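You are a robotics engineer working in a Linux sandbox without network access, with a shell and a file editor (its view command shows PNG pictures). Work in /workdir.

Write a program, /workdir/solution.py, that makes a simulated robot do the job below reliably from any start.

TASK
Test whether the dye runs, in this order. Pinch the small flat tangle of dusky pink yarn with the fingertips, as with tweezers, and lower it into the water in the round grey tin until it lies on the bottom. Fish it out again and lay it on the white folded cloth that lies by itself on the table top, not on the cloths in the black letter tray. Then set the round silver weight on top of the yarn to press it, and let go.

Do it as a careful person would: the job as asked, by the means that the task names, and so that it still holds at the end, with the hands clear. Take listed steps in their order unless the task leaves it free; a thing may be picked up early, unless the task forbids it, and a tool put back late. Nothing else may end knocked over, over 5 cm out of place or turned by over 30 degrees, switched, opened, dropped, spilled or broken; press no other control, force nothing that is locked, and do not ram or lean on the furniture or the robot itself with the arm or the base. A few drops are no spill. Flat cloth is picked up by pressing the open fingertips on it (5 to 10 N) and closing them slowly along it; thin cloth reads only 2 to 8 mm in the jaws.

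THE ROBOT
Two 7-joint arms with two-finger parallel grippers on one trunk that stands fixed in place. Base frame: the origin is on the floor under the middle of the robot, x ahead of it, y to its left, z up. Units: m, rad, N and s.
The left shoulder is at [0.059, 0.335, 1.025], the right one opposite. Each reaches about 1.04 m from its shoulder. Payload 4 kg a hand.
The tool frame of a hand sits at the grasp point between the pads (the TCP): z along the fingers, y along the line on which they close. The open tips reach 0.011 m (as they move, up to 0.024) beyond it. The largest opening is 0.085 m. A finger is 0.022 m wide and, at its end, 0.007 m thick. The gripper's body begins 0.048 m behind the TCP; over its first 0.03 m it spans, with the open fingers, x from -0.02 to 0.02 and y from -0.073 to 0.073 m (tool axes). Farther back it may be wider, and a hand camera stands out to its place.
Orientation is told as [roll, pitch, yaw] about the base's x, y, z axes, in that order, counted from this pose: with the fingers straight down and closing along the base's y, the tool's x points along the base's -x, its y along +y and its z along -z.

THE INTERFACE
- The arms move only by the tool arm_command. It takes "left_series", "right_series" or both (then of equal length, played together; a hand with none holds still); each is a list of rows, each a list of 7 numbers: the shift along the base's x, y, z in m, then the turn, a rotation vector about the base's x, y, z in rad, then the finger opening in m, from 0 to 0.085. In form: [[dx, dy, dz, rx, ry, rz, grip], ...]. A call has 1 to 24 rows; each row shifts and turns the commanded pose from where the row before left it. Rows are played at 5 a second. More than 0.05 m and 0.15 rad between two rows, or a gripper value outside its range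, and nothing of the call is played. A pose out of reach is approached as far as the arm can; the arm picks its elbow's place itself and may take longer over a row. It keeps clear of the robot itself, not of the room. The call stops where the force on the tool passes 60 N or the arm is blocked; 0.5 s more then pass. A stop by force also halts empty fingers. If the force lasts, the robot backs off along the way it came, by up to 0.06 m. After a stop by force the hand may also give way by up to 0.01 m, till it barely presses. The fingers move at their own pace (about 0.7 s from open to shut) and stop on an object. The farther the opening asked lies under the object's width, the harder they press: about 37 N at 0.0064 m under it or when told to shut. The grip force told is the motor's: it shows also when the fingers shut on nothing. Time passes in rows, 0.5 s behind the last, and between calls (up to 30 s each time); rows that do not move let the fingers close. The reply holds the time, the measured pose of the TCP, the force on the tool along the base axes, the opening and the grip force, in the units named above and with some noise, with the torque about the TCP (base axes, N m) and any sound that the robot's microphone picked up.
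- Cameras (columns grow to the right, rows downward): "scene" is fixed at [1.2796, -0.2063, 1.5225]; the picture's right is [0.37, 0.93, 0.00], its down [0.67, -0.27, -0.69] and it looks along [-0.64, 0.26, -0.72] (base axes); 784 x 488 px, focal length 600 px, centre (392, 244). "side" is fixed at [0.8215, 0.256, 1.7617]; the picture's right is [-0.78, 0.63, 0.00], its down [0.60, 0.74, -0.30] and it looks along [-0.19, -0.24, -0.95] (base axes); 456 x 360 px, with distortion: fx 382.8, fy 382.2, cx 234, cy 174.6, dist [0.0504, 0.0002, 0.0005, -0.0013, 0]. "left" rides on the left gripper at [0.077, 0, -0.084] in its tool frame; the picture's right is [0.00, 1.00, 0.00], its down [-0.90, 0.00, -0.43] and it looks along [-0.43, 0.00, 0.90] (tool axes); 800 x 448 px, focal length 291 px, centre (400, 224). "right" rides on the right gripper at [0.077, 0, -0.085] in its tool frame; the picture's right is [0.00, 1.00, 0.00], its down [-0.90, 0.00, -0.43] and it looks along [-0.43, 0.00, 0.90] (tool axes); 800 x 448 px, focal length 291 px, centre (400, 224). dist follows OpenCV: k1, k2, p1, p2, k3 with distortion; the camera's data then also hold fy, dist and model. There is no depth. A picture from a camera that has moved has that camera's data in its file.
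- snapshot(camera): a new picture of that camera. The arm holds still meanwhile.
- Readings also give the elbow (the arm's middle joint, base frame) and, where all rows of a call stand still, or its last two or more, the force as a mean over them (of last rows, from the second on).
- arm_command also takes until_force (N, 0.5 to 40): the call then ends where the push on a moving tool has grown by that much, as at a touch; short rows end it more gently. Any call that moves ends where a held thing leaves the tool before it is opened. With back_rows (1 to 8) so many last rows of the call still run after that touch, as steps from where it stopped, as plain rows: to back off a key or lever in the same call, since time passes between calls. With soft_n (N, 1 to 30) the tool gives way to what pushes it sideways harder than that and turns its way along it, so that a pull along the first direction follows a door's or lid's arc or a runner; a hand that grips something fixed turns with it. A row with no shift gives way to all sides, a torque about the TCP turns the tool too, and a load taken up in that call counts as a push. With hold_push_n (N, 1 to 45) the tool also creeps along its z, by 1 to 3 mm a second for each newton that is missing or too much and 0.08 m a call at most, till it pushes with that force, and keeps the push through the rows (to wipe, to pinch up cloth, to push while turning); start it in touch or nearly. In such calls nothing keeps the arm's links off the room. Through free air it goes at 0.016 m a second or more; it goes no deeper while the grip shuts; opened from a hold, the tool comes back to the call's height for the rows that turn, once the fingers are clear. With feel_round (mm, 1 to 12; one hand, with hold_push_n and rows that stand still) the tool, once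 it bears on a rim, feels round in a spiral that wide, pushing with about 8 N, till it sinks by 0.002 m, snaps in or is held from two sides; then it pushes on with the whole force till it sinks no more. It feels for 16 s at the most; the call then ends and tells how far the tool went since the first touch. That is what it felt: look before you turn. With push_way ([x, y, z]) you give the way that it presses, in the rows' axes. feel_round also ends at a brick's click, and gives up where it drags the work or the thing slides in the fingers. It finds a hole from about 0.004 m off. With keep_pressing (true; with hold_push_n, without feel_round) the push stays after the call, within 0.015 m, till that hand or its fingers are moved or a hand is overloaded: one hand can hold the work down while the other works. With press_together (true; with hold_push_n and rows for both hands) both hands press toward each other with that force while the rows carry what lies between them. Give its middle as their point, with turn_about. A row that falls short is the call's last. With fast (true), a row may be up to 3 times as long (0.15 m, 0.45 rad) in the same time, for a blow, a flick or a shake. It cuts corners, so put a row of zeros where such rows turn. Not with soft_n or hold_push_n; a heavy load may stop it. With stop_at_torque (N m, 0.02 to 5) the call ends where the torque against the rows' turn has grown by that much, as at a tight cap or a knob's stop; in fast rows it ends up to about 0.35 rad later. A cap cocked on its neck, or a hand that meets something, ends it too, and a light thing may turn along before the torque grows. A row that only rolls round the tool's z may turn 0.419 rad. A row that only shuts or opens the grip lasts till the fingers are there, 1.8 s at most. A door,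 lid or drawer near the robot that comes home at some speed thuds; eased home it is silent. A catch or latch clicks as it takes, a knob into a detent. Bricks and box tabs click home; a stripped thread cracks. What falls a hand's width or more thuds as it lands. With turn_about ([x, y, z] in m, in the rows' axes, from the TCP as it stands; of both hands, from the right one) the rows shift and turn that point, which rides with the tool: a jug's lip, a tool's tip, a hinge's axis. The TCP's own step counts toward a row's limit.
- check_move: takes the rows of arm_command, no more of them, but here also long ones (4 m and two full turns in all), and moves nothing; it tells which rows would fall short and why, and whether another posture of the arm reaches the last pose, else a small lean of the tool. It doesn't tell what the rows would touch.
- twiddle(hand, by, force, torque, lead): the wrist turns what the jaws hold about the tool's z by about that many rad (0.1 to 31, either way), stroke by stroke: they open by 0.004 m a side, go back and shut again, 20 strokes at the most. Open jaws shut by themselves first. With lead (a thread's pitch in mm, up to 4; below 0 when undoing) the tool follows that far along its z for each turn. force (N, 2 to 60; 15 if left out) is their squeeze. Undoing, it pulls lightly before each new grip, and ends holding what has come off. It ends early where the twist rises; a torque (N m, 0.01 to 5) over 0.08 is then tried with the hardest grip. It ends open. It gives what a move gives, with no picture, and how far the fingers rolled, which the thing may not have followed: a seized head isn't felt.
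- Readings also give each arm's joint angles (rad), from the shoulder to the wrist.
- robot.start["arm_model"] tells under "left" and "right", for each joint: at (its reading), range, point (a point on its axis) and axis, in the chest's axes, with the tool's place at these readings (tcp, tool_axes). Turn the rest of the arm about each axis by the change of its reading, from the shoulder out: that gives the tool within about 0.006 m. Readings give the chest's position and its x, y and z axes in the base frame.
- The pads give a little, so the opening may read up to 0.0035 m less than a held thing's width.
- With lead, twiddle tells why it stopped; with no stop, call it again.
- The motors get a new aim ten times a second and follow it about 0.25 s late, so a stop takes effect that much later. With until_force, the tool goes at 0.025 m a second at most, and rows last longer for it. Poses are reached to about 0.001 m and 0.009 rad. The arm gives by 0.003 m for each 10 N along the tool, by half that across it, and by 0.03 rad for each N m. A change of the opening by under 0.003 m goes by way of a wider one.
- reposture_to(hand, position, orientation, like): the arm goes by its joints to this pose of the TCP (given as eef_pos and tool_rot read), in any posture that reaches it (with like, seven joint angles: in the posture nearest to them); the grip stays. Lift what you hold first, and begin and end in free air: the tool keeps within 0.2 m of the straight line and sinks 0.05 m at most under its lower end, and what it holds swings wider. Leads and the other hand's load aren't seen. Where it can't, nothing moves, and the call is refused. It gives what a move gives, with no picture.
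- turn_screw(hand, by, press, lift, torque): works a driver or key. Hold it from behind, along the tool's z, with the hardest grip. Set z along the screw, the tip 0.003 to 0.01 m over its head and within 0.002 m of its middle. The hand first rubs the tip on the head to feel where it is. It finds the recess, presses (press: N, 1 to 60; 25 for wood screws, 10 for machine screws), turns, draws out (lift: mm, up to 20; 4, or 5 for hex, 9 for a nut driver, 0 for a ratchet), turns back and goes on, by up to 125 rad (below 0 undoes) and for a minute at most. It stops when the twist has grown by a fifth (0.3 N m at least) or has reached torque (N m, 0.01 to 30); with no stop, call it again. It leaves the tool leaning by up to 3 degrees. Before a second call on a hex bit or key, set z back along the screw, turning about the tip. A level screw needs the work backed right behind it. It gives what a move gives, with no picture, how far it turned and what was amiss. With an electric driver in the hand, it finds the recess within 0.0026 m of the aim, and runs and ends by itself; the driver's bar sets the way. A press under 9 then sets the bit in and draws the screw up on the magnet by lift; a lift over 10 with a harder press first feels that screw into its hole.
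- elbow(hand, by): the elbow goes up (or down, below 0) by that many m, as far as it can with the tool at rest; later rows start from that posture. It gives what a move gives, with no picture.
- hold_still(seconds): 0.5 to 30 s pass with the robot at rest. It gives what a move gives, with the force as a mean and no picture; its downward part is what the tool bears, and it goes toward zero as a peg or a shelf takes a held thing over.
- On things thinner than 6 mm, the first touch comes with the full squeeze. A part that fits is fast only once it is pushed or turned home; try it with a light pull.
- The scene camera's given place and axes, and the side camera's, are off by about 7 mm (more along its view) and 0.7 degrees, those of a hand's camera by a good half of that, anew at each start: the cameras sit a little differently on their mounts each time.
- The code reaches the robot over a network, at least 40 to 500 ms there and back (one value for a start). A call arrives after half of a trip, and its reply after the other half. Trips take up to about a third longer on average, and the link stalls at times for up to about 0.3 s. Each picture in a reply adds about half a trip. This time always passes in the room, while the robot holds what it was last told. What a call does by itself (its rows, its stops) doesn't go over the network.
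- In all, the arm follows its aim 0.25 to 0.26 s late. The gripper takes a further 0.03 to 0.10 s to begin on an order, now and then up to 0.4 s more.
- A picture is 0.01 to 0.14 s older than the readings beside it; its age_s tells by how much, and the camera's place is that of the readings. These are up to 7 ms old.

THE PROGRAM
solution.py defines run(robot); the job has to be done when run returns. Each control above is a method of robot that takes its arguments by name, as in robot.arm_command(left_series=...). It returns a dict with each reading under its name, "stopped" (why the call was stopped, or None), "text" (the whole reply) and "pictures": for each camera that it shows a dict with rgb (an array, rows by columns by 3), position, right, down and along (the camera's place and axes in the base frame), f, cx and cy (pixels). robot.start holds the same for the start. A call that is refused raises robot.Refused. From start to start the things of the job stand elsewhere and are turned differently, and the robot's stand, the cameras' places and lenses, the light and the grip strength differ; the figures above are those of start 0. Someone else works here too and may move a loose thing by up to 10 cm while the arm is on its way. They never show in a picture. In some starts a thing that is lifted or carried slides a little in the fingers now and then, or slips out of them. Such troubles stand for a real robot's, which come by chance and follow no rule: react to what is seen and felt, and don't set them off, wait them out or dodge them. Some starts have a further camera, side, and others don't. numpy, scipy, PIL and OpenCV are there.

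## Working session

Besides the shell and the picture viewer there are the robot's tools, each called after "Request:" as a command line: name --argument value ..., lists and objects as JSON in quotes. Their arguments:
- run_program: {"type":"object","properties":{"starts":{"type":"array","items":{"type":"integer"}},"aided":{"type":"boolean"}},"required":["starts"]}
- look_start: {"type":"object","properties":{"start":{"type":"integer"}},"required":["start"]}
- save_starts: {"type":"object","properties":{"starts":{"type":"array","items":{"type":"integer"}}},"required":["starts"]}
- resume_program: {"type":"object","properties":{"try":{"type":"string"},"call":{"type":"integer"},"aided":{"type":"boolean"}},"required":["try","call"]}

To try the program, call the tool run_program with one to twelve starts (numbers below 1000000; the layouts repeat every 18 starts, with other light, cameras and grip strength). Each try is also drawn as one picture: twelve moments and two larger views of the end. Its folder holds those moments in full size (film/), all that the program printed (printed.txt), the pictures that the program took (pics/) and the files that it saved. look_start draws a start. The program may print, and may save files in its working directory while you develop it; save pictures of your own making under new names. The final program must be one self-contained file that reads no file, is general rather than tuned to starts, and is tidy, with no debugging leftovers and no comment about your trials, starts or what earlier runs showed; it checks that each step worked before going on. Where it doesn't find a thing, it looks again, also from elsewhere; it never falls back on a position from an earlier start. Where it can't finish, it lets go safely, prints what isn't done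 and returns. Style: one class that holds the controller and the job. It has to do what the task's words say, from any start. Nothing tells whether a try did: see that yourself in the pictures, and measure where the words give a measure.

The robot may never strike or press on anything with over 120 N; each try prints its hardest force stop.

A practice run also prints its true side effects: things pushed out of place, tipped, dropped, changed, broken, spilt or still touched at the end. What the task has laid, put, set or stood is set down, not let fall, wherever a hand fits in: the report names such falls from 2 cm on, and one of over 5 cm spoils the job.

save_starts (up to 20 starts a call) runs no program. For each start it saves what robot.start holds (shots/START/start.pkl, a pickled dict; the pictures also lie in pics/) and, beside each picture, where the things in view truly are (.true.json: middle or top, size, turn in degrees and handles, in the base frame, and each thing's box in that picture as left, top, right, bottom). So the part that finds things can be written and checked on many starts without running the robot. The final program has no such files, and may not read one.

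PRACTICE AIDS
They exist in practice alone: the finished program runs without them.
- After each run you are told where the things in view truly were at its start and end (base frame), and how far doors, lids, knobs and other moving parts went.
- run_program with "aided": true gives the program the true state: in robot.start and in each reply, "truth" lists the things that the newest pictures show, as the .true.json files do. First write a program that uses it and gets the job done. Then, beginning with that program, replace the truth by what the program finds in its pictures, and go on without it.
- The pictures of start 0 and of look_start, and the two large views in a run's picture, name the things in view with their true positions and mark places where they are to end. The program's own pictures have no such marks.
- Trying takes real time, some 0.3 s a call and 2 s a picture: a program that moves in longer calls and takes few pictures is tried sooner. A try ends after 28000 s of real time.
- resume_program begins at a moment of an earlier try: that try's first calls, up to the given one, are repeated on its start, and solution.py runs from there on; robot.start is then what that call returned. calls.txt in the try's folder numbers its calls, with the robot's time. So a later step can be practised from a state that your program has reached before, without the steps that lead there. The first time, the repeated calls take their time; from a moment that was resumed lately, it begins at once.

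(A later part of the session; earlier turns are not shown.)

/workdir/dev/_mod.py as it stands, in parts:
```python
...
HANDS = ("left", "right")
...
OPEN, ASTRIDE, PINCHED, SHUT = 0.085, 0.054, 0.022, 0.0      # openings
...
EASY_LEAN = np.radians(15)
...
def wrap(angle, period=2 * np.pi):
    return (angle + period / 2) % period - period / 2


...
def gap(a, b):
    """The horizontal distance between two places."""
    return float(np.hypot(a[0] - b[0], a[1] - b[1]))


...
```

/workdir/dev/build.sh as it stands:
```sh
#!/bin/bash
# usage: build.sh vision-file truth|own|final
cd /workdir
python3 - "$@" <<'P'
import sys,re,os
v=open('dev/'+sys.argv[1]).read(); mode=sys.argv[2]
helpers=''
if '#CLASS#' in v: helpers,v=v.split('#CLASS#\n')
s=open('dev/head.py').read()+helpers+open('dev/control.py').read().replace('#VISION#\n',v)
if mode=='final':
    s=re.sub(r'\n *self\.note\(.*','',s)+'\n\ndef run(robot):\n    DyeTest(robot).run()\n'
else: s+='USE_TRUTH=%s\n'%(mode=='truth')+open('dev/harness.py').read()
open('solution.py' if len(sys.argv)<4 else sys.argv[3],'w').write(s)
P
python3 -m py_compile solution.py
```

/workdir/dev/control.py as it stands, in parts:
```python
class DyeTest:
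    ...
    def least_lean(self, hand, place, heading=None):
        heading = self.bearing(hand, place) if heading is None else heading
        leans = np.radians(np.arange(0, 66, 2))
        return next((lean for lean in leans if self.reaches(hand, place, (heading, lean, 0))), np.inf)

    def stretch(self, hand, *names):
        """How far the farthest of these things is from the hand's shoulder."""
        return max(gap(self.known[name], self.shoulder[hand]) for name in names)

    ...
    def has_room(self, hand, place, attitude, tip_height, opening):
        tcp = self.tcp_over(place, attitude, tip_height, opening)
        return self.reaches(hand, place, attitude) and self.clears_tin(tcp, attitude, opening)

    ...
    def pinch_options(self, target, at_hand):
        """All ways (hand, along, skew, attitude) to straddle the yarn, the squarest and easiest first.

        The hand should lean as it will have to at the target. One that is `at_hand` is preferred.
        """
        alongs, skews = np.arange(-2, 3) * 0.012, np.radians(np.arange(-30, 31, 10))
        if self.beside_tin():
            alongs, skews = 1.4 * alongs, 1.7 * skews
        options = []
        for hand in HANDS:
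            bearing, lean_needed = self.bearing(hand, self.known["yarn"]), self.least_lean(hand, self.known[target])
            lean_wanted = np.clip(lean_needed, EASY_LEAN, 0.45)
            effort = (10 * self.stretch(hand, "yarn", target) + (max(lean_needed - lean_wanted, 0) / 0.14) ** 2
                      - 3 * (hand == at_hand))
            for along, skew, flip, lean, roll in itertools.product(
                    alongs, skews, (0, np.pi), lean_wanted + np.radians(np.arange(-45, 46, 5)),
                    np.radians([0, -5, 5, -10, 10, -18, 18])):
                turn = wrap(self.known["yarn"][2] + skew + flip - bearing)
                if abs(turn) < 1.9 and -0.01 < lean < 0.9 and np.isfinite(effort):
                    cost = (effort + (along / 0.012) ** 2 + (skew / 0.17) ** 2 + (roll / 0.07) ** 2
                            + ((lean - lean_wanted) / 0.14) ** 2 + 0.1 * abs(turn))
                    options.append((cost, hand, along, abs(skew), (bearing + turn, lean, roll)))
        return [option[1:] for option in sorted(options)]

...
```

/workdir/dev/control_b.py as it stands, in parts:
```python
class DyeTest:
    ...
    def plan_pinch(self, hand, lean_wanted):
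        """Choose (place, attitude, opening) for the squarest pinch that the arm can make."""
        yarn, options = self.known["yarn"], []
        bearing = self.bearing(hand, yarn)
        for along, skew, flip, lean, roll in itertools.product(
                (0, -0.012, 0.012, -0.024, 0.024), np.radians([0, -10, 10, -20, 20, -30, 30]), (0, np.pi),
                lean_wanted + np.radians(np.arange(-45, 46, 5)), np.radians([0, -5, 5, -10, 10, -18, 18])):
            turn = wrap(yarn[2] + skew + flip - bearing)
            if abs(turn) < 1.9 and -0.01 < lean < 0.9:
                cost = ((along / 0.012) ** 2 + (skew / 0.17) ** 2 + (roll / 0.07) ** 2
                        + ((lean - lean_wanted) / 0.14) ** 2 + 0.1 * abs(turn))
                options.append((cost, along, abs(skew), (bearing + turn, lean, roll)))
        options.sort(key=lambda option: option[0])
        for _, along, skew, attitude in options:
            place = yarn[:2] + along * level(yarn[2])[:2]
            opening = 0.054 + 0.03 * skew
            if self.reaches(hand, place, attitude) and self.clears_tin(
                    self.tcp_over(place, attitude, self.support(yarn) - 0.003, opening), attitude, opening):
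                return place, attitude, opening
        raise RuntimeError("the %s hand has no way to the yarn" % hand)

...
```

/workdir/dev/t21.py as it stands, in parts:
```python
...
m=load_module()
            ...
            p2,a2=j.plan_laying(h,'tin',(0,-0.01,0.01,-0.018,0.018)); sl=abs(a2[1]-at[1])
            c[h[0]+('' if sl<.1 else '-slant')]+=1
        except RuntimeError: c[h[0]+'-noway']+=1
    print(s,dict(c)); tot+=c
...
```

```bash
cd /workdir && python3 - <<'P'
def edit(f,a,b):
    s=open(f).read(); assert s.count(a)==1,(s.count(a),a); open(f,'w').write(s.replace(a,b))
edit('dev/control.py','''        The hand should lean as it will have to at the target. One that is `at_hand` is preferred.
        """
''','''        The hand should lean as it will have to at the target, and have room there at that lean.
        One that is `at_hand` is preferred.
        """
''')
edit('dev/control.py','''        options = []
        for hand in HANDS:
            bearing, lean_needed = self.bearing(hand, self.known["yarn"]), self.least_lean(hand, self.known[target])
            lean_wanted = np.clip(lean_needed, EASY_LEAN, 0.45)
            effort = (10 * self.stretch(hand, "yarn", target) + (max(lean_needed - lean_wanted, 0) / 0.14) ** 2
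                      - 3 * (hand == at_hand))
''','''        options, goal = [], self.known[target]
        for hand in HANDS:
            bearing, lean_needed = self.bearing(hand, self.known["yarn"]), self.least_lean(hand, goal)
            if not np.isfinite(lean_needed):
                continue
            lean_wanted = np.clip(lean_needed, EASY_LEAN, 0.45)
            cramped = not self.has_room(hand, goal, (self.bearing(hand, goal), lean_needed, 0), self.table, ASTRIDE)
            effort = (10 * self.stretch(hand, "yarn", target) + (max(lean_needed - lean_wanted, 0) / 0.14) ** 2
                      + 20 * cramped - 3 * (hand == at_hand))
''')
edit('dev/control.py','''                if abs(turn) < 1.9 and -0.01 < lean < 0.9 and np.isfinite(effort):''','''                if abs(turn) < 1.9 and -0.01 < lean < 0.9:''')
s=open('dev/t21.py').read()
s=s.replace("c[h[0]+('' if sl<.1 else '-slant')]+=1","c[h[0]+('' if sl<.1 else '-slant')]+=1\n            if s==1 or sl>=.1: print('   ',h,np.degrees(at).round(),'skew',np.degrees(m.wrap(at[0]-j.known['yarn'][2],np.pi)).round(),'along',round(m.gap(p,j.known['yarn']),3),'lay',np.degrees(a2[1]).round(),j.known['yarn'].round(2))")
open('dev/t21.py','w').write(s)
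P
cd dev && python3 t21.py
```

```text
0 {'r': 13}
    right [-41.  25.   5.] skew 10.0 along 0.0 lay 25.0 [ 0.82 -0.11 -0.89]
    right [-38.  25.   5.] skew 10.0 along 0.012 lay 25.0 [ 0.83 -0.11 -0.84]
    right [-38.  20.   5.] skew 10.0 along 0.012 lay 14.0 [ 0.82 -0.11 -0.84]
    right [-35.  25.   5.] skew 10.0 along 0.0 lay 25.0 [ 0.83 -0.11 -0.78]
    right [-24.  40.   5.] skew 20.0 along 0.0 lay 26.0 [ 0.92 -0.14 -0.77]
    right [-44.  25.   5.] skew 10.0 along 0.0 lay 25.0 [ 0.84 -0.17 -0.94]
    right [-25.  40.  10.] skew 20.0 along 0.0 lay 20.0 [ 0.9  -0.05 -0.79]
    right [-39.  25.   5.] skew 10.0 along 0.012 lay 25.0 [ 0.84 -0.13 -0.86]
    right [-34.  35.   5.] skew 20.0 along 0.0 lay 27.0 [ 0.9  -0.18 -0.94]
    right [-27.  35.   5.] skew 20.0 along 0.0 lay 27.0 [ 0.9  -0.15 -0.83]
    right [-29.  40.  10.] skew 20.0 along 0.0 lay 20.0 [ 0.92 -0.09 -0.85]
    right [-28.  40.   5.] skew 20.0 along 0.012 lay 26.0 [ 0.9  -0.1  -0.84]
    right [-37.  25.   5.] skew 10.0 along 0.0 lay 25.0 [ 0.84 -0.13 -0.81]
    right [-50.  15.   0.] skew 0.0 along 0.0 lay 15.0 [ 0.73 -0.15 -0.88]
    right [-42.  30.  10.] skew 10.0 along 0.012 lay 12.0 [ 0.85 -0.08 -0.9 ]
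    right [-46.  15.   0.] skew 0.0 along 0.0 lay 15.0 [ 0.75 -0.14 -0.81]
1 {'r': 8, 'r-slant': 8}
2 {'r': 15}
    right [ 79.  25. -10.] skew -10.0 along 0.0 lay 19.0 [0.81 0.01 4.69]
3 {'r': 15, 'r-slant': 1}
4 {'r': 13}
5 {'r': 14}
    right [-34.  20.   5.] skew 10.0 along 0.012 lay 14.0 [ 0.83 -0.12  2.38]
6 {'r': 12, 'r-slant': 1}
7 {'r': 16}
8 {'r': 12}
9 {'r': 16}
10 {'r': 16}
11 {'r': 8, 'l': 4}
12 {'r': 16}
13 {'r': 16}
14 {'r': 14}
15 {'r': 16}
16 {'r': 16}
17 {'r': 16}
Counter({'r': 252, 'r-slant': 10, 'l': 4})
```

```bash
cd /workdir && dev/build.sh vision1.py final && cp solution.py dev/final_028.py && awk 'length>120{print FNR": "length}' solution.py; grep -c "self.note\|truth" solution.py; diff dev/final_025.py solution.py
```

```text
0
29a30
> LOADED_REACH = 0.88          # a weight that stands farther from the shoulder is drawn in as it is lifted
452c453,454
<         The hand should lean as it will have to at the target. One that is `at_hand` is preferred.
---
>         The hand should lean as it will have to at the target, and have room there at that lean.
>         One that is `at_hand` is preferred.
457c459
<         options = []
---
>         options, goal = [], self.known[target]
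459c461,463
<             bearing, lean_needed = self.bearing(hand, self.known["yarn"]), self.least_lean(hand, self.known[target])
---
>             bearing, lean_needed = self.bearing(hand, self.known["yarn"]), self.least_lean(hand, goal)
>             if not np.isfinite(lean_needed):
>                 continue
460a465
>             cramped = not self.has_room(hand, goal, (self.bearing(hand, goal), lean_needed, 0), self.table, ASTRIDE)
462c467
<                       - 3 * (hand == at_hand))
---
>                       + 20 * cramped - 3 * (hand == at_hand))
467c472
<                 if abs(turn) < 1.9 and -0.01 < lean < 0.9 and np.isfinite(effort):
---
>                 if abs(turn) < 1.9 and -0.01 < lean < 0.9:
916c921,923
<         self.move(hand, np.array([*self.position(hand)[:2], self.table + WEIGHT_CARRY + hang]), step=0.012)
---
>         lifted = np.array([*self.position(hand)[:2], self.table + WEIGHT_CARRY + hang])
>         inward = max(self.stretch(hand, "weight") - LOADED_REACH, 0.0) * level(attitude[0])
>         self.move(hand, lifted - inward, step=0.012)
```

Request:
run_program --starts '[218,219,220,221,222,223,224,225,226,227,228,229]'

```text
start 218: the program ran to its end; ended at 117 s after 63 calls; force stops 0; side effects: none; picture: runs/028_start218/film.png
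truly, at the start (base frame, m): yarn tangle middle [0.723, -0.062, 0.746], turned -109.0 degrees; striped tin middle [0.729, -0.236, 0.767], turned 20.0 degrees; folded cotton middle [0.7, 0.116, 0.745], turned -147.0 degrees; pattern weight middle [0.636, 0.418, 0.766], turned -17.0 degrees; pin pot middle [0.72, -0.4, 0.752], turned -90.0 degrees
truly, at the end (base frame, m): yarn tangle middle [0.706, 0.117, 0.757], turned -53.0 degrees; striped tin middle [0.729, -0.236, 0.767], turned 20.0 degrees; folded cotton middle [0.7, 0.116, 0.745], turned -147.0 degrees; pattern weight middle [0.705, 0.117, 0.789], turned -44.0 degrees; calico piece middle [0.928, -0.276, 0.854], its own corners [[0.861, -0.15, 0.816], [0.86, -0.387, 0.806], [1.019, -0.394, 0.856], [1.026, -0.16, 0.86]], 78% lying open; pin pot middle [0.72, -0.4, 0.752], turned -90.0 degrees; stitched canvas middle [0.873, -0.591, 0.949], turned -93.0 degrees; table easel middle [0.884, -0.579, 0.98], turned -90.0 degrees
truly, parts that move: copy key slides from 0 (shut) to 2 (open) mm: -0 at the start, -0 to -0 on the way, -0 at the end; copier power key slides from 0 (shut) to 2 (open) mm: -0 at the start, -0 to -0 on the way, -0 at the end
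Done: the dipped yarn lies on the cloth under the weight.

start 219: the program ran to its end; ended at 170 s after 85 calls; force stops 0; side effects: none; picture: runs/028_start219/film.png
truly, at the start (base frame, m): yarn tangle middle [0.744, -0.05, 0.746], turned 170.0 degrees; striped tin middle [0.722, -0.253, 0.767], turned -104.0 degrees; folded cotton middle [0.678, 0.163, 0.745], turned 83.0 degrees; pattern weight middle [0.685, 0.375, 0.766], turned -116.0 degrees; pin pot middle [0.72, -0.4, 0.752], turned -90.0 degrees
truly, at the end (base frame, m): yarn tangle middle [0.679, 0.163, 0.757], turned 132.0 degrees; striped tin middle [0.722, -0.253, 0.767], turned -104.0 degrees; folded cotton middle [0.678, 0.163, 0.745], turned 83.0 degrees; pattern weight middle [0.68, 0.166, 0.789], turned -133.0 degrees; calico piece middle [0.928, -0.276, 0.854], its own corners [[0.861, -0.15, 0.816], [0.86, -0.387, 0.806], [1.019, -0.394, 0.856], [1.026, -0.16, 0.86]], 78% lying open; pin pot middle [0.72, -0.4, 0.752], turned -90.0 degrees; stitched canvas middle [0.873, -0.591, 0.949], turned -93.0 degrees; table easel middle [0.884, -0.579, 0.98], turned -90.0 degrees
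truly, parts that move: copy key slides from 0 (shut) to 2 (open) mm: -0 at the start, -0 to -0 on the way, -0 at the end; copier power key slides from 0 (shut) to 2 (open) mm: -0 at the start, -0 to -0 on the way, -0 at the end
Setback: the weight slipped out of the fingers
Setback: the weight slipped out of the fingers
Done: the dipped yarn lies on the cloth under the weight.

start 220: the program ran to its end; ended at 133 s after 63 calls; force stops 0; side effects: none; picture: runs/028_start220/film.png
truly, at the start (base frame, m): yarn tangle middle [0.811, -0.091, 0.746], turned -43.0 degrees; striped tin middle [0.762, -0.267, 0.767], turned -108.0 degrees; folded cotton middle [0.784, 0.108, 0.745], turned 95.0 degrees; pattern weight middle [0.79, 0.322, 0.766], turned -73.0 degrees
truly, at the end (base frame, m): yarn tangle middle [0.789, 0.109, 0.757], turned -57.0 degrees; striped tin middle [0.762, -0.267, 0.767], turned -108.0 degrees; folded cotton middle [0.784, 0.108, 0.745], turned 95.0 degrees; pattern weight middle [0.788, 0.11, 0.79], turned -89.0 degrees; pin pot middle [0.77, -0.45, 0.752], turned -90.0 degrees; calico piece middle [0.978, -0.326, 0.854], its own corners [[0.911, -0.2, 0.816], [0.91, -0.438, 0.806], [1.069, -0.444, 0.856], [1.076, -0.21, 0.86]], 78% lying open
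truly, parts that move: copy key slides from 0 (shut) to 2 (open) mm: -0 at the start, -0 to -0 on the way, -0 at the end; copier power key slides from 0 (shut) to 2 (open) mm: -0 at the start, -0 to -0 on the way, -0 at the end
Done: the dipped yarn lies on the cloth under the weight.

start 221: the program ran to its end; ended at 171 s after 76 calls; force stops 0; side effects: none; picture: runs/028_start221/film.png
truly, at the start (base frame, m): yarn tangle middle [0.768, -0.062, 0.746], turned -44.0 degrees; striped tin middle [0.685, -0.235, 0.767], turned 30.0 degrees; folded cotton middle [0.683, 0.107, 0.745], turned 179.0 degrees; pattern weight middle [0.775, 0.532, 0.766], turned 162.0 degrees; pin pot middle [0.72, -0.45, 0.752], turned -90.0 degrees
truly, at the end (base frame, m): yarn tangle middle [0.689, 0.112, 0.757], turned -52.0 degrees; striped tin middle [0.685, -0.235, 0.767], turned 30.0 degrees; folded cotton middle [0.683, 0.107, 0.745], turned 179.0 degrees; pattern weight middle [0.688, 0.111, 0.789], turned 127.0 degrees; calico piece middle [0.928, -0.326, 0.854], its own corners [[0.861, -0.2, 0.816], [0.86, -0.437, 0.806], [1.019, -0.444, 0.856], [1.026, -0.21, 0.86]], 78% lying open; pin pot middle [0.72, -0.45, 0.752], turned -90.0 degrees
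truly, parts that move: copy key slides from 0 (shut) to 2 (open) mm: -0 at the start, -0 to -0 on the way, -0 at the end; copier power key slides from 0 (shut) to 2 (open) mm: -0 at the start, -0 to -0 on the way, -0 at the end
Setback: the fingers closed to 0.0 mm, not on the yarn
Done: the dipped yarn lies on the cloth under the weight.

start 222: the program ran to its end; ended at 129 s after 63 calls; force stops 0; side effects: none; picture: runs/028_start222/film.png
truly, at the start (base frame, m): yarn tangle middle [0.801, -0.186, 0.746], turned 44.0 degrees; striped tin middle [0.724, -0.332, 0.767], turned -179.0 degrees; folded cotton middle [0.741, 0.145, 0.745], turned -91.0 degrees; pattern weight middle [0.743, 0.323, 0.766], turned -12.0 degrees; pin pot middle [0.77, -0.45, 0.752], turned -90.0 degrees
truly, at the end (base frame, m): yarn tangle middle [0.744, 0.148, 0.757], turned 127.0 degrees; striped tin middle [0.724, -0.332, 0.767], turned -179.0 degrees; folded cotton middle [0.741, 0.145, 0.745], turned -91.0 degrees; pattern weight middle [0.747, 0.152, 0.789], turned -25.0 degrees; pin pot middle [0.77, -0.45, 0.752], turned -90.0 degrees; calico piece middle [0.978, -0.326, 0.854], its own corners [[0.911, -0.2, 0.816], [0.91, -0.438, 0.806], [1.069, -0.444, 0.856], [1.076, -0.21, 0.86]], 78% lying open
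truly, parts that move: copy key slides from 0 (shut) to 2 (open) mm: -0 at the start, -0 to -0 on the way, -0 at the end; copier power key slides from 0 (shut) to 2 (open) mm: -0 at the start, -0 to -0 on the way, -0 at the end
Done: the dipped yarn lies on the cloth under the weight.

start 223: the program ran to its end; ended at 144 s after 72 calls; force stops 0; side effects: none; picture: runs/028_start223/film.png
truly, at the start (base frame, m): yarn tangle middle [0.683, -0.145, 0.746], turned 160.0 degrees; striped tin middle [0.683, -0.382, 0.767], turned -176.0 degrees; folded cotton middle [0.689, 0.046, 0.745], turned 17.0 degrees; pattern weight middle [0.676, 0.245, 0.766], turned 103.0 degrees
truly, at the end (base frame, m): yarn tangle middle [0.685, 0.045, 0.757], turned 124.0 degrees; striped tin middle [0.683, -0.382, 0.767], turned -176.0 degrees; folded cotton middle [0.689, 0.046, 0.745], turned 17.0 degrees; pattern weight middle [0.687, 0.046, 0.79], turned 86.0 degrees; calico piece middle [0.928, -0.376, 0.854], its own corners [[0.861, -0.25, 0.816], [0.86, -0.487, 0.806], [1.019, -0.494, 0.856], [1.026, -0.26, 0.86]], 78% lying open; pin pot middle [0.72, -0.5, 0.752], turned -90.0 degrees
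truly, parts that move: copy key slides from 0 (shut) to 2 (open) mm: -0 at the start, -0 to -0 on the way, -0 at the end; copier power key slides from 0 (shut) to 2 (open) mm: -0 at the start, -0 to -0 on the way, -0 at the end
Done: the dipped yarn lies on the cloth under the weight.

start 224: the program ran to its end; ended at 127 s after 64 calls; force stops 0; side effects: none; picture: runs/028_start224/film.png
truly, at the start (base frame, m): yarn tangle middle [0.795, -0.086, 0.746], turned 78.0 degrees; striped tin middle [0.714, -0.238, 0.767], turned -89.0 degrees; folded cotton middle [0.732, 0.186, 0.745], turned 175.0 degrees; pattern weight middle [0.867, 0.52, 0.766], turned 152.0 degrees
truly, at the end (base frame, m): yarn tangle middle [0.734, 0.191, 0.757], turned 128.0 degrees; striped tin middle [0.714, -0.238, 0.767], turned -89.0 degrees; folded cotton middle [0.732, 0.186, 0.745], turned 175.0 degrees; pattern weight middle [0.737, 0.195, 0.79], turned 128.0 degrees; pin pot middle [0.77, -0.45, 0.752], turned -90.0 degrees; calico piece middle [0.978, -0.325, 0.854], its own corners [[0.911, -0.2, 0.816], [0.91, -0.437, 0.806], [1.069, -0.444, 0.856], [1.076, -0.209, 0.86]], 78% lying open
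truly, parts that move: copy key slides from 0 (shut) to 2 (open) mm: -0 at the start, -0 to -0 on the way, -0 at the end; copier power key slides from 0 (shut) to 2 (open) mm: -0 at the start, -0 to -0 on the way, -0 at the end
Done: the dipped yarn lies on the cloth under the weight.

start 225: the program ran to its end; ended at 146 s after 73 calls; force stops 0; side effects: none; picture: runs/028_start225/film.png
truly, at the start (base frame, m): yarn tangle middle [0.714, -0.058, 0.746], turned 110.0 degrees; striped tin middle [0.714, -0.287, 0.767], turned -120.0 degrees; folded cotton middle [0.72, 0.13, 0.745], turned -90.0 degrees; pattern weight middle [0.63, 0.344, 0.766], turned -95.0 degrees
truly, at the end (base frame, m): yarn tangle middle [0.723, 0.132, 0.757], turned 128.0 degrees; striped tin middle [0.714, -0.287, 0.767], turned -120.0 degrees; folded cotton middle [0.72, 0.13, 0.745], turned -90.0 degrees; pattern weight middle [0.724, 0.134, 0.79], turned -111.0 degrees; calico piece middle [0.928, -0.325, 0.854], its own corners [[0.861, -0.2, 0.816], [0.86, -0.437, 0.806], [1.019, -0.444, 0.856], [1.026, -0.209, 0.86]], 78% lying open; pin pot middle [0.72, -0.45, 0.752], turned -90.0 degrees
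truly, parts that move: copy key slides from 0 (shut) to 2 (open) mm: -0 at the start, -0 to -0 on the way, -0 at the end; copier power key slides from 0 (shut) to 2 (open) mm: -0 at the start, -0 to -0 on the way, -0 at the end
Setback: the yarn no longer lies between the fingertips
Done: the dipped yarn lies on the cloth under the weight.

start 226: the program ran to its end; ended at 169 s after 90 calls; force stops 0; side effects: none; picture: runs/028_start226/film.png
truly, at the start (base frame, m): yarn tangle middle [0.707, -0.065, 0.746], turned 61.0 degrees; striped tin middle [0.698, -0.302, 0.767], turned 32.0 degrees; folded cotton middle [0.72, 0.13, 0.745], turned -90.0 degrees; pattern weight middle [0.69, 0.296, 0.766], turned 30.0 degrees; pin pot middle [0.72, -0.45, 0.752], turned -90.0 degrees
truly, at the end (base frame, m): yarn tangle middle [0.723, 0.13, 0.757], turned 132.0 degrees; striped tin middle [0.698, -0.302, 0.767], turned 32.0 degrees; folded cotton middle [0.72, 0.13, 0.745], turned -90.0 degrees; pattern weight middle [0.725, 0.133, 0.79], turned 18.0 degrees; calico piece middle [0.928, -0.326, 0.854], its own corners [[0.861, -0.2, 0.816], [0.86, -0.437, 0.806], [1.019, -0.444, 0.856], [1.026, -0.21, 0.86]], 78% lying open; pin pot middle [0.72, -0.45, 0.752], turned -90.0 degrees
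truly, parts that move: copy key slides from 0 (shut) to 2 (open) mm: -0 at the start, -0 to -0 on the way, -0 at the end; copier power key slides from 0 (shut) to 2 (open) mm: -0 at the start, -0 to -0 on the way, -0 at the end
Setback: the yarn slipped out of the fingers
Setback: the weight slipped out of the fingers
Done: the dipped yarn lies on the cloth under the weight.

start 227: the program ran to its end; ended at 149 s after 76 calls; force stops 0; side effects: none; picture: runs/028_start227/film.png
truly, at the start (base frame, m): yarn tangle middle [0.74, -0.01, 0.746], turned -90.0 degrees; striped tin middle [0.714, -0.162, 0.767], turned 100.0 degrees; folded cotton middle [0.704, 0.168, 0.745], turned 159.0 degrees; pattern weight middle [0.785, 0.451, 0.766], turned 163.0 degrees
truly, at the end (base frame, m): yarn tangle middle [0.71, 0.173, 0.757], turned -49.0 degrees; striped tin middle [0.714, -0.162, 0.767], turned 100.0 degrees; folded cotton middle [0.704, 0.168, 0.745], turned 159.0 degrees; pattern weight middle [0.708, 0.173, 0.79], turned 141.0 degrees; calico piece middle [0.928, -0.276, 0.854], its own corners [[0.861, -0.15, 0.816], [0.86, -0.387, 0.806], [1.019, -0.394, 0.856], [1.026, -0.16, 0.86]], 78% lying open; pin pot middle [0.72, -0.4, 0.752], turned -90.0 degrees; stitched canvas middle [0.873, -0.591, 0.949], turned -93.0 degrees; table easel middle [0.884, -0.579, 0.98], turned -90.0 degrees
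truly, parts that move: copy key slides from 0 (shut) to 2 (open) mm: -0 at the start, -0 to -0 on the way, -0 at the end; copier power key slides from 0 (shut) to 2 (open) mm: -0 at the start, -0 to -0 on the way, -0 at the end
Setback: the fingers closed to 0.0 mm, not on the yarn
Done: the dipped yarn lies on the cloth under the weight.

start 228: the program ran to its end; ended at 163 s after 87 calls; force stops 0; side effects: none; picture: runs/028_start228/film.png
truly, at the start (base frame, m): yarn tangle middle [0.733, -0.076, 0.746], turned -133.0 degrees; striped tin middle [0.682, -0.304, 0.767], turned 133.0 degrees; folded cotton middle [0.672, 0.105, 0.745], turned -92.0 degrees; pattern weight middle [0.802, 0.359, 0.766], turned -54.0 degrees
truly, at the end (base frame, m): yarn tangle middle [0.676, 0.109, 0.757], turned -52.0 degrees; striped tin middle [0.682, -0.304, 0.767], turned 133.0 degrees; folded cotton middle [0.672, 0.105, 0.745], turned -92.0 degrees; pattern weight middle [0.675, 0.109, 0.79], turned -84.0 degrees; calico piece middle [0.928, -0.326, 0.854], its own corners [[0.861, -0.2, 0.816], [0.86, -0.437, 0.806], [1.019, -0.444, 0.856], [1.026, -0.21, 0.86]], 78% lying open; pin pot middle [0.72, -0.45, 0.752], turned -90.0 degrees
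truly, parts that move: copy key slides from 0 (shut) to 2 (open) mm: -0 at the start, -0 to -0 on the way, -0 at the end; copier power key slides from 0 (shut) to 2 (open) mm: -0 at the start, -0 to -0 on the way, -0 at the end
Setback: the weight slipped out of the fingers
Setback: the weight slipped out of the fingers
Done: the dipped yarn lies on the cloth under the weight.

start 229: the program ran to its end; ended at 136 s after 68 calls; force stops 0; side effects: none; picture: runs/028_start229/film.png
truly, at the start (base frame, m): yarn tangle middle [0.65, -0.014, 0.746], turned -75.0 degrees; striped tin middle [0.663, -0.269, 0.767], turned 171.0 degrees; folded cotton middle [0.693, 0.222, 0.745], turned -92.0 degrees; pattern weight middle [0.583, 0.496, 0.766], turned -125.0 degrees; pin pot middle [0.67, -0.4, 0.752], turned -90.0 degrees; calico piece middle [0.878, -0.276, 0.854], its own corners [[0.811, -0.15, 0.816], [0.81, -0.387, 0.806], [0.969, -0.394, 0.856], [0.976, -0.16, 0.86]], 78% lying open
truly, at the end (base frame, m): yarn tangle middle [0.699, 0.229, 0.757], turned -48.0 degrees; striped tin middle [0.663, -0.269, 0.767], turned 171.0 degrees; folded cotton middle [0.693, 0.222, 0.745], turned -92.0 degrees; pattern weight middle [0.697, 0.231, 0.79], turned -151.0 degrees; calico piece middle [0.878, -0.276, 0.854], its own corners [[0.811, -0.15, 0.816], [0.81, -0.387, 0.806], [0.969, -0.394, 0.856], [0.976, -0.16, 0.86]], 78% lying open; pin pot middle [0.67, -0.4, 0.752], turned -90.0 degrees; stitched canvas middle [0.823, -0.591, 0.949], turned -93.0 degrees; table easel middle [0.834, -0.579, 0.98], turned -90.0 degrees; folded calico middle [0.958, -0.263, 0.849], turned -91.0 degrees; folded calico middle [0.95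, -0.263, 0.828], turned -89.0 degrees; folded calico middle [0.963, -0.263, 0.809], turned -90.0 degrees
Done: the dipped yarn lies on the cloth under the weight.
```

Request:
run_program --starts '[230,231,232,233,234,235,2000,2001,2003,2005,2007,2017]'

```text
start 230: the program ran to its end; ended at 147 s after 76 calls; force stops 0; side effects: none; picture: runs/029_start230/film.png
truly, at the start (base frame, m): yarn tangle middle [0.687, -0.12, 0.746], turned 109.0 degrees; striped tin middle [0.691, -0.315, 0.767], turned -168.0 degrees; folded cotton middle [0.666, 0.036, 0.745], turned 89.0 degrees; pattern weight middle [0.74, 0.22, 0.766], turned 86.0 degrees
truly, at the end (base frame, m): yarn tangle middle [0.669, 0.031, 0.757], turned 125.0 degrees; striped tin middle [0.691, -0.315, 0.767], turned -168.0 degrees; folded cotton middle [0.666, 0.036, 0.745], turned 89.0 degrees; pattern weight middle [0.672, 0.034, 0.79], turned 69.0 degrees; calico piece middle [0.928, -0.376, 0.854], its own corners [[0.861, -0.25, 0.816], [0.86, -0.487, 0.806], [1.019, -0.494, 0.856], [1.026, -0.26, 0.86]], 78% lying open; pin pot middle [0.72, -0.5, 0.752], turned -90.0 degrees
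truly, parts that move: copy key slides from 0 (shut) to 2 (open) mm: -0 at the start, -0 to -0 on the way, -0 at the end; copier power key slides from 0 (shut) to 2 (open) mm: -0 at the start, -0 to -0 on the way, -0 at the end
Setback: the fingers closed to 0.0 mm, not on the yarn
Done: the dipped yarn lies on the cloth under the weight.

start 231: the program ran to its end; ended at 127 s after 63 calls; force stops 0; side effects: none; picture: runs/029_start231/film.png
truly, at the start (base frame, m): yarn tangle middle [0.66, -0.102, 0.746], turned 106.0 degrees; striped tin middle [0.717, -0.293, 0.767], turned -171.0 degrees; folded cotton middle [0.72, 0.09, 0.745], turned 9.0 degrees; pattern weight middle [0.634, 0.368, 0.766], turned -35.0 degrees; pin pot middle [0.72, -0.45, 0.752], turned -90.0 degrees
truly, at the end (base frame, m): yarn tangle middle [0.717, 0.089, 0.757], turned 128.0 degrees; striped tin middle [0.717, -0.293, 0.767], turned -171.0 degrees; folded cotton middle [0.72, 0.09, 0.745], turned 9.0 degrees; pattern weight middle [0.717, 0.094, 0.79], turned -61.0 degrees; calico piece middle [0.928, -0.326, 0.854], its own corners [[0.861, -0.2, 0.816], [0.86, -0.437, 0.806], [1.019, -0.444, 0.856], [1.026, -0.21, 0.86]], 78% lying open; pin pot middle [0.72, -0.45, 0.752], turned -90.0 degrees
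truly, parts that move: copy key slides from 0 (shut) to 2 (open) mm: -0 at the start, -0 to -0 on the way, -0 at the end; copier power key slides from 0 (shut) to 2 (open) mm: -0 at the start, -0 to -0 on the way, -0 at the end
Done: the dipped yarn lies on the cloth under the weight.

start 232: the program ran to its end; ended at 118 s after 64 calls; force stops 0; side effects: none; picture: runs/029_start232/film.png
truly, at the start (base frame, m): yarn tangle middle [0.72, -0.051, 0.746], turned 20.0 degrees; striped tin middle [0.681, -0.268, 0.767], turned 89.0 degrees; folded cotton middle [0.684, 0.219, 0.745], turned 169.0 degrees; pattern weight middle [0.884, 0.269, 0.766], turned 139.0 degrees; pin pot middle [0.72, -0.4, 0.752], turned -90.0 degrees
truly, at the end (base frame, m): yarn tangle middle [0.692, 0.221, 0.757], turned -46.0 degrees; striped tin middle [0.681, -0.268, 0.767], turned 89.0 degrees; folded cotton middle [0.684, 0.219, 0.745], turned 169.0 degrees; pattern weight middle [0.691, 0.223, 0.79], turned 133.0 degrees; calico piece middle [0.928, -0.276, 0.854], its own corners [[0.861, -0.15, 0.816], [0.86, -0.387, 0.806], [1.019, -0.394, 0.856], [1.026, -0.16, 0.86]], 78% lying open; pin pot middle [0.72, -0.4, 0.752], turned -90.0 degrees; easel clamp middle [0.906, -0.588, 1.091], slid to -0.0 (shut 0.0, open 0.03); stitched canvas middle [0.873, -0.591, 0.949], turned -93.0 degrees; table easel middle [0.884, -0.579, 0.98], turned -90.0 degrees
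truly, parts that move: easel clamp slides from 0 (shut) to 30 (open) mm: -0 at the start, -0 to -0 on the way, -0 at the end; copy key slides from 0 (shut) to 2 (open) mm: -0 at the start, -0 to -0 on the way, -0 at the end; copier power key slides from 0 (shut) to 2 (open) mm: -0 at the start, -0 to -0 on the way, -0 at the end; copier lid turns from 0 (shut) to 80 (open) degrees: -0 at the start, -0 to -0 on the way, -0 at the end
Done: the dipped yarn lies on the cloth under the weight.

start 233: the program ran to its end; ended at 118 s after 63 calls; force stops 0; side effects: none; picture: runs/029_start233/film.png
truly, at the start (base frame, m): yarn tangle middle [0.668, -0.058, 0.746], turned -116.0 degrees; striped tin middle [0.661, -0.309, 0.767], turned -91.0 degrees; folded cotton middle [0.707, 0.176, 0.745], turned -119.0 degrees; pattern weight middle [0.761, 0.361, 0.766], turned 167.0 degrees; pin pot middle [0.72, -0.45, 0.752], turned -90.0 degrees
truly, at the end (base frame, m): yarn tangle middle [0.713, 0.178, 0.757], turned -47.0 degrees; striped tin middle [0.661, -0.309, 0.767], turned -91.0 degrees; folded cotton middle [0.707, 0.176, 0.745], turned -119.0 degrees; pattern weight middle [0.712, 0.177, 0.79], turned 152.0 degrees; calico piece middle [0.928, -0.326, 0.854], its own corners [[0.861, -0.2, 0.816], [0.86, -0.437, 0.806], [1.019, -0.444, 0.856], [1.026, -0.21, 0.86]], 78% lying open; pin pot middle [0.72, -0.45, 0.752], turned -90.0 degrees
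truly, parts that move: copy key slides from 0 (shut) to 2 (open) mm: -0 at the start, -0 to -0 on the way, -0 at the end; copier power key slides from 0 (shut) to 2 (open) mm: -0 at the start, -0 to -0 on the way, -0 at the end
Done: the dipped yarn lies on the cloth under the weight.

start 234: the program ran to its end; ended at 127 s after 63 calls; force stops 0; side effects: none; picture: runs/029_start234/film.png
truly, at the start (base frame, m): yarn tangle middle [0.749, -0.071, 0.746], turned 3.0 degrees; striped tin middle [0.741, -0.245, 0.767], turned -63.0 degrees; folded cotton middle [0.744, 0.109, 0.745], turned 4.0 degrees; pattern weight middle [0.778, 0.335, 0.766], turned 144.0 degrees
truly, at the end (base frame, m): yarn tangle middle [0.745, 0.112, 0.757], turned -54.0 degrees; striped tin middle [0.741, -0.245, 0.767], turned -63.0 degrees; folded cotton middle [0.744, 0.109, 0.745], turned 4.0 degrees; pattern weight middle [0.742, 0.11, 0.79], turned 126.0 degrees; pin pot middle [0.77, -0.45, 0.752], turned -90.0 degrees; calico piece middle [0.978, -0.326, 0.854], its own corners [[0.911, -0.2, 0.816], [0.91, -0.438, 0.806], [1.069, -0.444, 0.856], [1.076, -0.21, 0.86]], 78% lying open
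truly, parts that move: copy key slides from 0 (shut) to 2 (open) mm: -0 at the start, -0 to -0 on the way, -0 at the end; copier power key slides from 0 (shut) to 2 (open) mm: -0 at the start, -0 to -0 on the way, -0 at the end
Done: the dipped yarn lies on the cloth under the weight.

start 235: the program ran to its end; ended at 123 s after 64 calls; force stops 0; side effects: none; picture: runs/029_start235/film.png
truly, at the start (base frame, m): yarn tangle middle [0.823, -0.11, 0.746], turned -140.0 degrees; striped tin middle [0.723, -0.299, 0.767], turned -169.0 degrees; folded cotton middle [0.77, 0.08, 0.745], turned -90.0 degrees; pattern weight middle [0.986, 0.192, 0.766], turned -83.0 degrees
truly, at the end (base frame, m): yarn tangle middle [0.775, 0.083, 0.757], turned -57.0 degrees; striped tin middle [0.723, -0.299, 0.767], turned -169.0 degrees; folded cotton middle [0.77, 0.08, 0.745], turned -90.0 degrees; pattern weight middle [0.774, 0.083, 0.79], turned -93.0 degrees; calico piece middle [0.978, -0.376, 0.854], its own corners [[0.911, -0.25, 0.816], [0.91, -0.488, 0.806], [1.069, -0.494, 0.856], [1.076, -0.26, 0.86]], 78% lying open
truly, parts that move: copy key slides from 0 (shut) to 2 (open) mm: -0 at the start, -0 to -0 on the way, -0 at the end; copier power key slides from 0 (shut) to 2 (open) mm: -0 at the start, -0 to -0 on the way, -0 at the end; copier lid turns from 0 (shut) to 80 (open) degrees: -0 at the start, -0 to -0 on the way, -0 at the end
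Done: the dipped yarn lies on the cloth under the weight.

start 2000: the program ran to its end; ended at 117 s after 63 calls; force stops 0; side effects: none; picture: runs/029_start2000/film.png
truly, at the start (base frame, m): yarn tangle middle [0.723, -0.062, 0.746], turned -109.0 degrees; striped tin middle [0.729, -0.236, 0.767], turned 20.0 degrees; folded cotton middle [0.7, 0.116, 0.745], turned -147.0 degrees; pattern weight middle [0.636, 0.418, 0.766], turned -17.0 degrees
truly, at the end (base frame, m): yarn tangle middle [0.705, 0.119, 0.757], turned -50.0 degrees; striped tin middle [0.729, -0.236, 0.767], turned 20.0 degrees; folded cotton middle [0.7, 0.116, 0.745], turned -147.0 degrees; pattern weight middle [0.704, 0.117, 0.789], turned -44.0 degrees; calico piece middle [0.928, -0.275, 0.854], its own corners [[0.861, -0.15, 0.816], [0.86, -0.387, 0.806], [1.019, -0.394, 0.856], [1.026, -0.159, 0.86]], 78% lying open; pin pot middle [0.72, -0.4, 0.752], turned -90.0 degrees; stitched canvas middle [0.873, -0.59, 0.949], turned -93.0 degrees; table easel middle [0.885, -0.579, 0.98], turned -90.0 degrees
truly, parts that move: copy key slides from 0 (shut) to 2 (open) mm: -0 at the start, -0 to -0 on the way, -0 at the end; copier power key slides from 0 (shut) to 2 (open) mm: -0 at the start, -0 to -0 on the way, -0 at the end
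Done: the dipped yarn lies on the cloth under the weight.

start 2001: the program ran to its end; ended at 131 s after 63 calls; force stops 0; side effects: none; picture: runs/029_start2001/film.png
truly, at the start (base frame, m): yarn tangle middle [0.744, -0.05, 0.746], turned 170.0 degrees; striped tin middle [0.722, -0.253, 0.767], turned -104.0 degrees; folded cotton middle [0.678, 0.163, 0.745], turned 83.0 degrees; pattern weight middle [0.685, 0.375, 0.766], turned -116.0 degrees; pin pot middle [0.72, -0.4, 0.752], turned -90.0 degrees
truly, at the end (base frame, m): yarn tangle middle [0.679, 0.159, 0.757], turned 135.0 degrees; striped tin middle [0.722, -0.253, 0.767], turned -104.0 degrees; folded cotton middle [0.678, 0.163, 0.745], turned 83.0 degrees; pattern weight middle [0.681, 0.162, 0.789], turned -134.0 degrees; calico piece middle [0.928, -0.275, 0.854], its own corners [[0.861, -0.15, 0.816], [0.86, -0.387, 0.806], [1.019, -0.394, 0.856], [1.026, -0.159, 0.86]], 78% lying open; pin pot middle [0.72, -0.4, 0.752], turned -90.0 degrees; stitched canvas middle [0.873, -0.59, 0.949], turned -93.0 degrees; table easel middle [0.885, -0.579, 0.98], turned -90.0 degrees
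truly, parts that move: copy key slides from 0 (shut) to 2 (open) mm: -0 at the start, -0 to -0 on the way, -0 at the end; copier power key slides from 0 (shut) to 2 (open) mm: -0 at the start, -0 to -0 on the way, -0 at the end
Done: the dipped yarn lies on the cloth under the weight.

start 2003: the program ran to its end; ended at 119 s after 64 calls; force stops 0; side effects: none; picture: runs/029_start2003/film.png
truly, at the start (base frame, m): yarn tangle middle [0.768, -0.062, 0.746], turned -44.0 degrees; striped tin middle [0.685, -0.235, 0.767], turned 30.0 degrees; folded cotton middle [0.683, 0.107, 0.745], turned 179.0 degrees; pattern weight middle [0.775, 0.532, 0.766], turned 162.0 degrees
truly, at the end (base frame, m): yarn tangle middle [0.691, 0.112, 0.757], turned -51.0 degrees; striped tin middle [0.685, -0.235, 0.767], turned 30.0 degrees; folded cotton middle [0.683, 0.107, 0.745], turned 179.0 degrees; pattern weight middle [0.691, 0.115, 0.79], turned 127.0 degrees; calico piece middle [0.928, -0.326, 0.854], its own corners [[0.861, -0.2, 0.816], [0.86, -0.437, 0.806], [1.019, -0.444, 0.856], [1.026, -0.21, 0.86]], 78% lying open; pin pot middle [0.72, -0.45, 0.752], turned -90.0 degrees
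truly, parts that move: copy key slides from 0 (shut) to 2 (open) mm: -0 at the start, -0 to -0 on the way, -0 at the end; copier power key slides from 0 (shut) to 2 (open) mm: -0 at the start, -0 to -0 on the way, -0 at the end
Done: the dipped yarn lies on the cloth under the weight.

start 2005: the program ran to its end; ended at 133 s after 72 calls; force stops 0; side effects: none; picture: runs/029_start2005/film.png
truly, at the start (base frame, m): yarn tangle middle [0.683, -0.145, 0.746], turned 160.0 degrees; striped tin middle [0.683, -0.382, 0.767], turned -176.0 degrees; folded cotton middle [0.689, 0.046, 0.745], turned 17.0 degrees; pattern weight middle [0.676, 0.245, 0.766], turned 103.0 degrees
truly, at the end (base frame, m): yarn tangle middle [0.687, 0.043, 0.757], turned 125.0 degrees; striped tin middle [0.683, -0.382, 0.767], turned -176.0 degrees; folded cotton middle [0.689, 0.046, 0.745], turned 17.0 degrees; pattern weight middle [0.686, 0.047, 0.79], turned 87.0 degrees; calico piece middle [0.928, -0.376, 0.854], its own corners [[0.861, -0.25, 0.816], [0.86, -0.487, 0.806], [1.019, -0.494, 0.856], [1.026, -0.26, 0.86]], 78% lying open; pin pot middle [0.72, -0.5, 0.752], turned -90.0 degrees
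truly, parts that move: copy key slides from 0 (shut) to 2 (open) mm: -0 at the start, -0 to -0 on the way, -0 at the end; copier power key slides from 0 (shut) to 2 (open) mm: -0 at the start, -0 to -0 on the way, -0 at the end
Done: the dipped yarn lies on the cloth under the weight.

start 2007: the program ran to its end; ended at 146 s after 75 calls; force stops 0; side effects: none; picture: runs/029_start2007/film.png
truly, at the start (base frame, m): yarn tangle middle [0.714, -0.058, 0.746], turned 110.0 degrees; striped tin middle [0.714, -0.287, 0.767], turned -120.0 degrees; folded cotton middle [0.72, 0.13, 0.745], turned -90.0 degrees; pattern weight middle [0.63, 0.344, 0.766], turned -95.0 degrees; pin pot middle [0.72, -0.45, 0.752], turned -90.0 degrees
truly, at the end (base frame, m): yarn tangle middle [0.724, 0.132, 0.757], turned 128.0 degrees; striped tin middle [0.714, -0.287, 0.767], turned -120.0 degrees; folded cotton middle [0.72, 0.13, 0.745], turned -90.0 degrees; pattern weight middle [0.725, 0.132, 0.79], turned -112.0 degrees; calico piece middle [0.928, -0.326, 0.854], its own corners [[0.861, -0.2, 0.816], [0.86, -0.437, 0.806], [1.019, -0.444, 0.856], [1.026, -0.21, 0.86]], 78% lying open; pin pot middle [0.72, -0.45, 0.752], turned -90.0 degrees
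truly, parts that move: copy key slides from 0 (shut) to 2 (open) mm: -0 at the start, -0 to -0 on the way, -0 at the end; copier power key slides from 0 (shut) to 2 (open) mm: -0 at the start, -0 to -0 on the way, -0 at the end
Setback: the fingers closed to 0.0 mm, not on the yarn
Done: the dipped yarn lies on the cloth under the weight.

start 2017: the program ran to its end; ended at 118 s after 64 calls; force stops 0; side effects: none; picture: runs/029_start2017/film.png
truly, at the start (base frame, m): yarn tangle middle [0.823, -0.11, 0.746], turned -140.0 degrees; striped tin middle [0.723, -0.299, 0.767], turned -169.0 degrees; folded cotton middle [0.77, 0.08, 0.745], turned -90.0 degrees; pattern weight middle [0.986, 0.192, 0.766], turned -83.0 degrees
truly, at the end (base frame, m): yarn tangle middle [0.779, 0.084, 0.757], turned -58.0 degrees; striped tin middle [0.723, -0.299, 0.767], turned -169.0 degrees; folded cotton middle [0.77, 0.08, 0.745], turned -90.0 degrees; pattern weight middle [0.777, 0.086, 0.79], turned -96.0 degrees; calico piece middle [0.978, -0.376, 0.854], its own corners [[0.911, -0.25, 0.816], [0.91, -0.488, 0.806], [1.069, -0.494, 0.856], [1.076, -0.26, 0.86]], 78% lying open
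truly, parts that move: copy key slides from 0 (shut) to 2 (open) mm: -0 at the start, -0 to -0 on the way, -0 at the end; copier power key slides from 0 (shut) to 2 (open) mm: -0 at the start, -0 to -0 on the way, -0 at the end; copier lid turns from 0 (shut) to 80 (open) degrees: -0 at the start, -0 to -0 on the way, -0 at the end
Done: the dipped yarn lies on the cloth under the weight.
```

View /workdir/runs/028_start226/film.png

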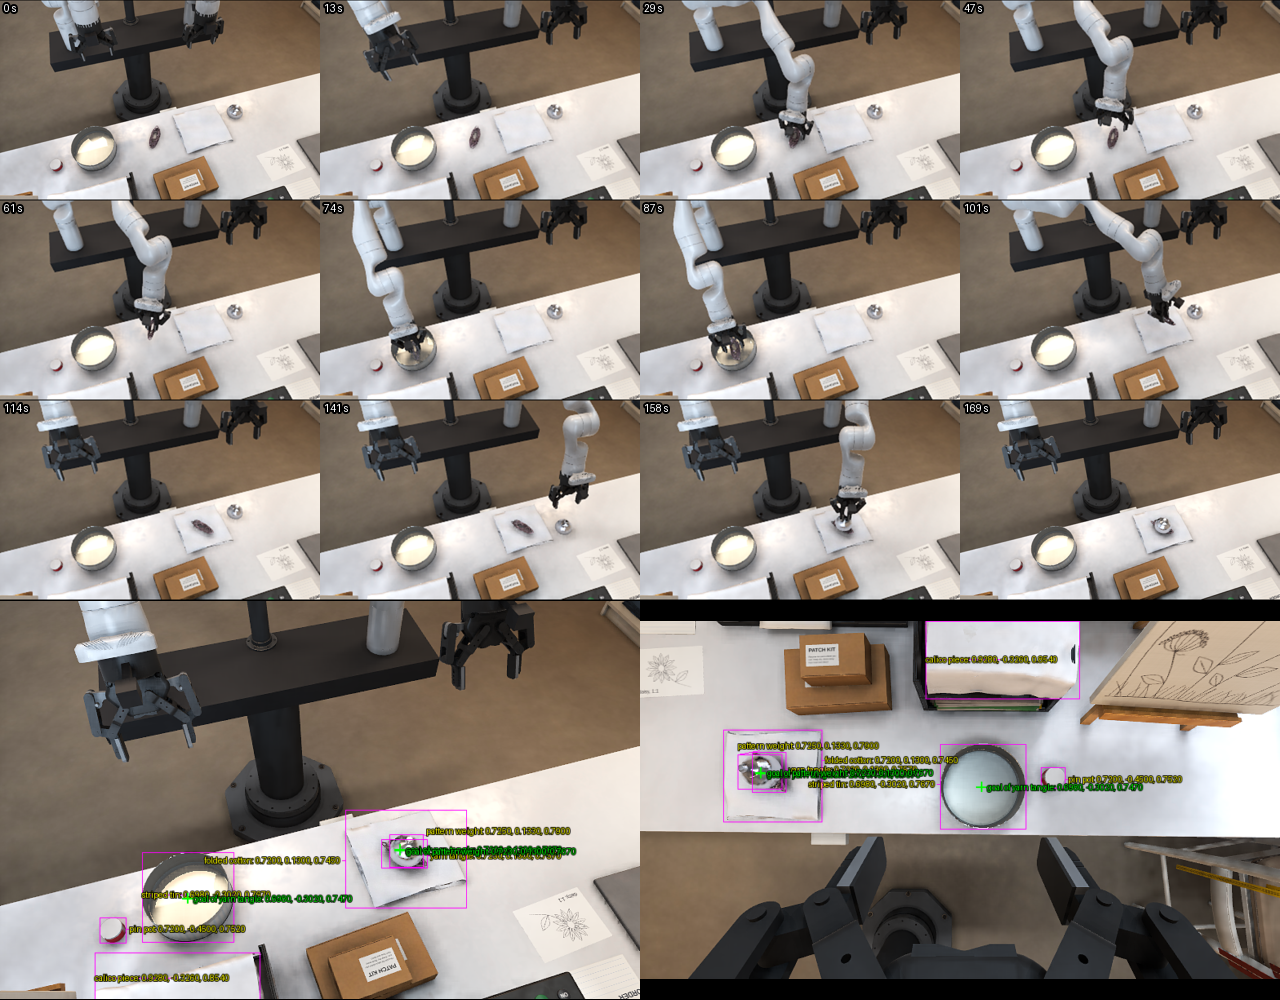

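```bash
cd /workdir && cmp solution.py dev/final_028.py && cmp solution.py runs/029_start2017/solution.py && echo same; cat runs/02[89]*/printed.txt | sort | uniq -c; python3 - <<'P'
import glob,json,cv2,numpy as np,sys
sys.path.insert(0,'/workdir')
import importlib.util
spec=importlib.util.spec_from_file_location('m','/workdir/solution.py'); m=importlib.util.module_from_spec(spec); spec.loader.exec_module(m)
def cams(d):
    out=[]
    for f in sorted(glob.glob(d+'/pics/*.json')):
        if f.endswith(('left.json','right.json')) and '/000_' not in f and 'true' not in f:
            out.append((f[:-5]+'.png',json.load(open(f))))
    return out
c=cams('runs/028_start221'); print(c[0][1].keys())
rows=[]
for d in ('028_start221','028_start225','028_start227','029_start230','029_start2007'):
    c=cams('runs/'+d); ims=[]
    for f,j in c[4:6]+[x for x in c[6:] if x[0].endswith('right.png')][:1]:
        im=cv2.resize(cv2.imread(f),(400,224),interpolation=cv2.INTER_AREA); cv2.putText(im,d[4:]+' '+f.split('/')[-1][:-4],(4,14),0,.45,(0,0,255),1); ims.append(im)
    rows.append(np.hstack(ims))
cv2.imwrite('view/empty.png',np.vstack(rows))
P
```

```text
same
     24 Done: the dipped yarn lies on the cloth under the weight.
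      4 Setback: the fingers closed to 0.0 mm, not on the yarn
      5 Setback: the weight slipped out of the fingers
      1 Setback: the yarn no longer lies between the fingertips
      1 Setback: the yarn slipped out of the fingers
dict_keys(['position', 'right', 'down', 'along', 'f', 'cx', 'cy', 'age_s'])
```

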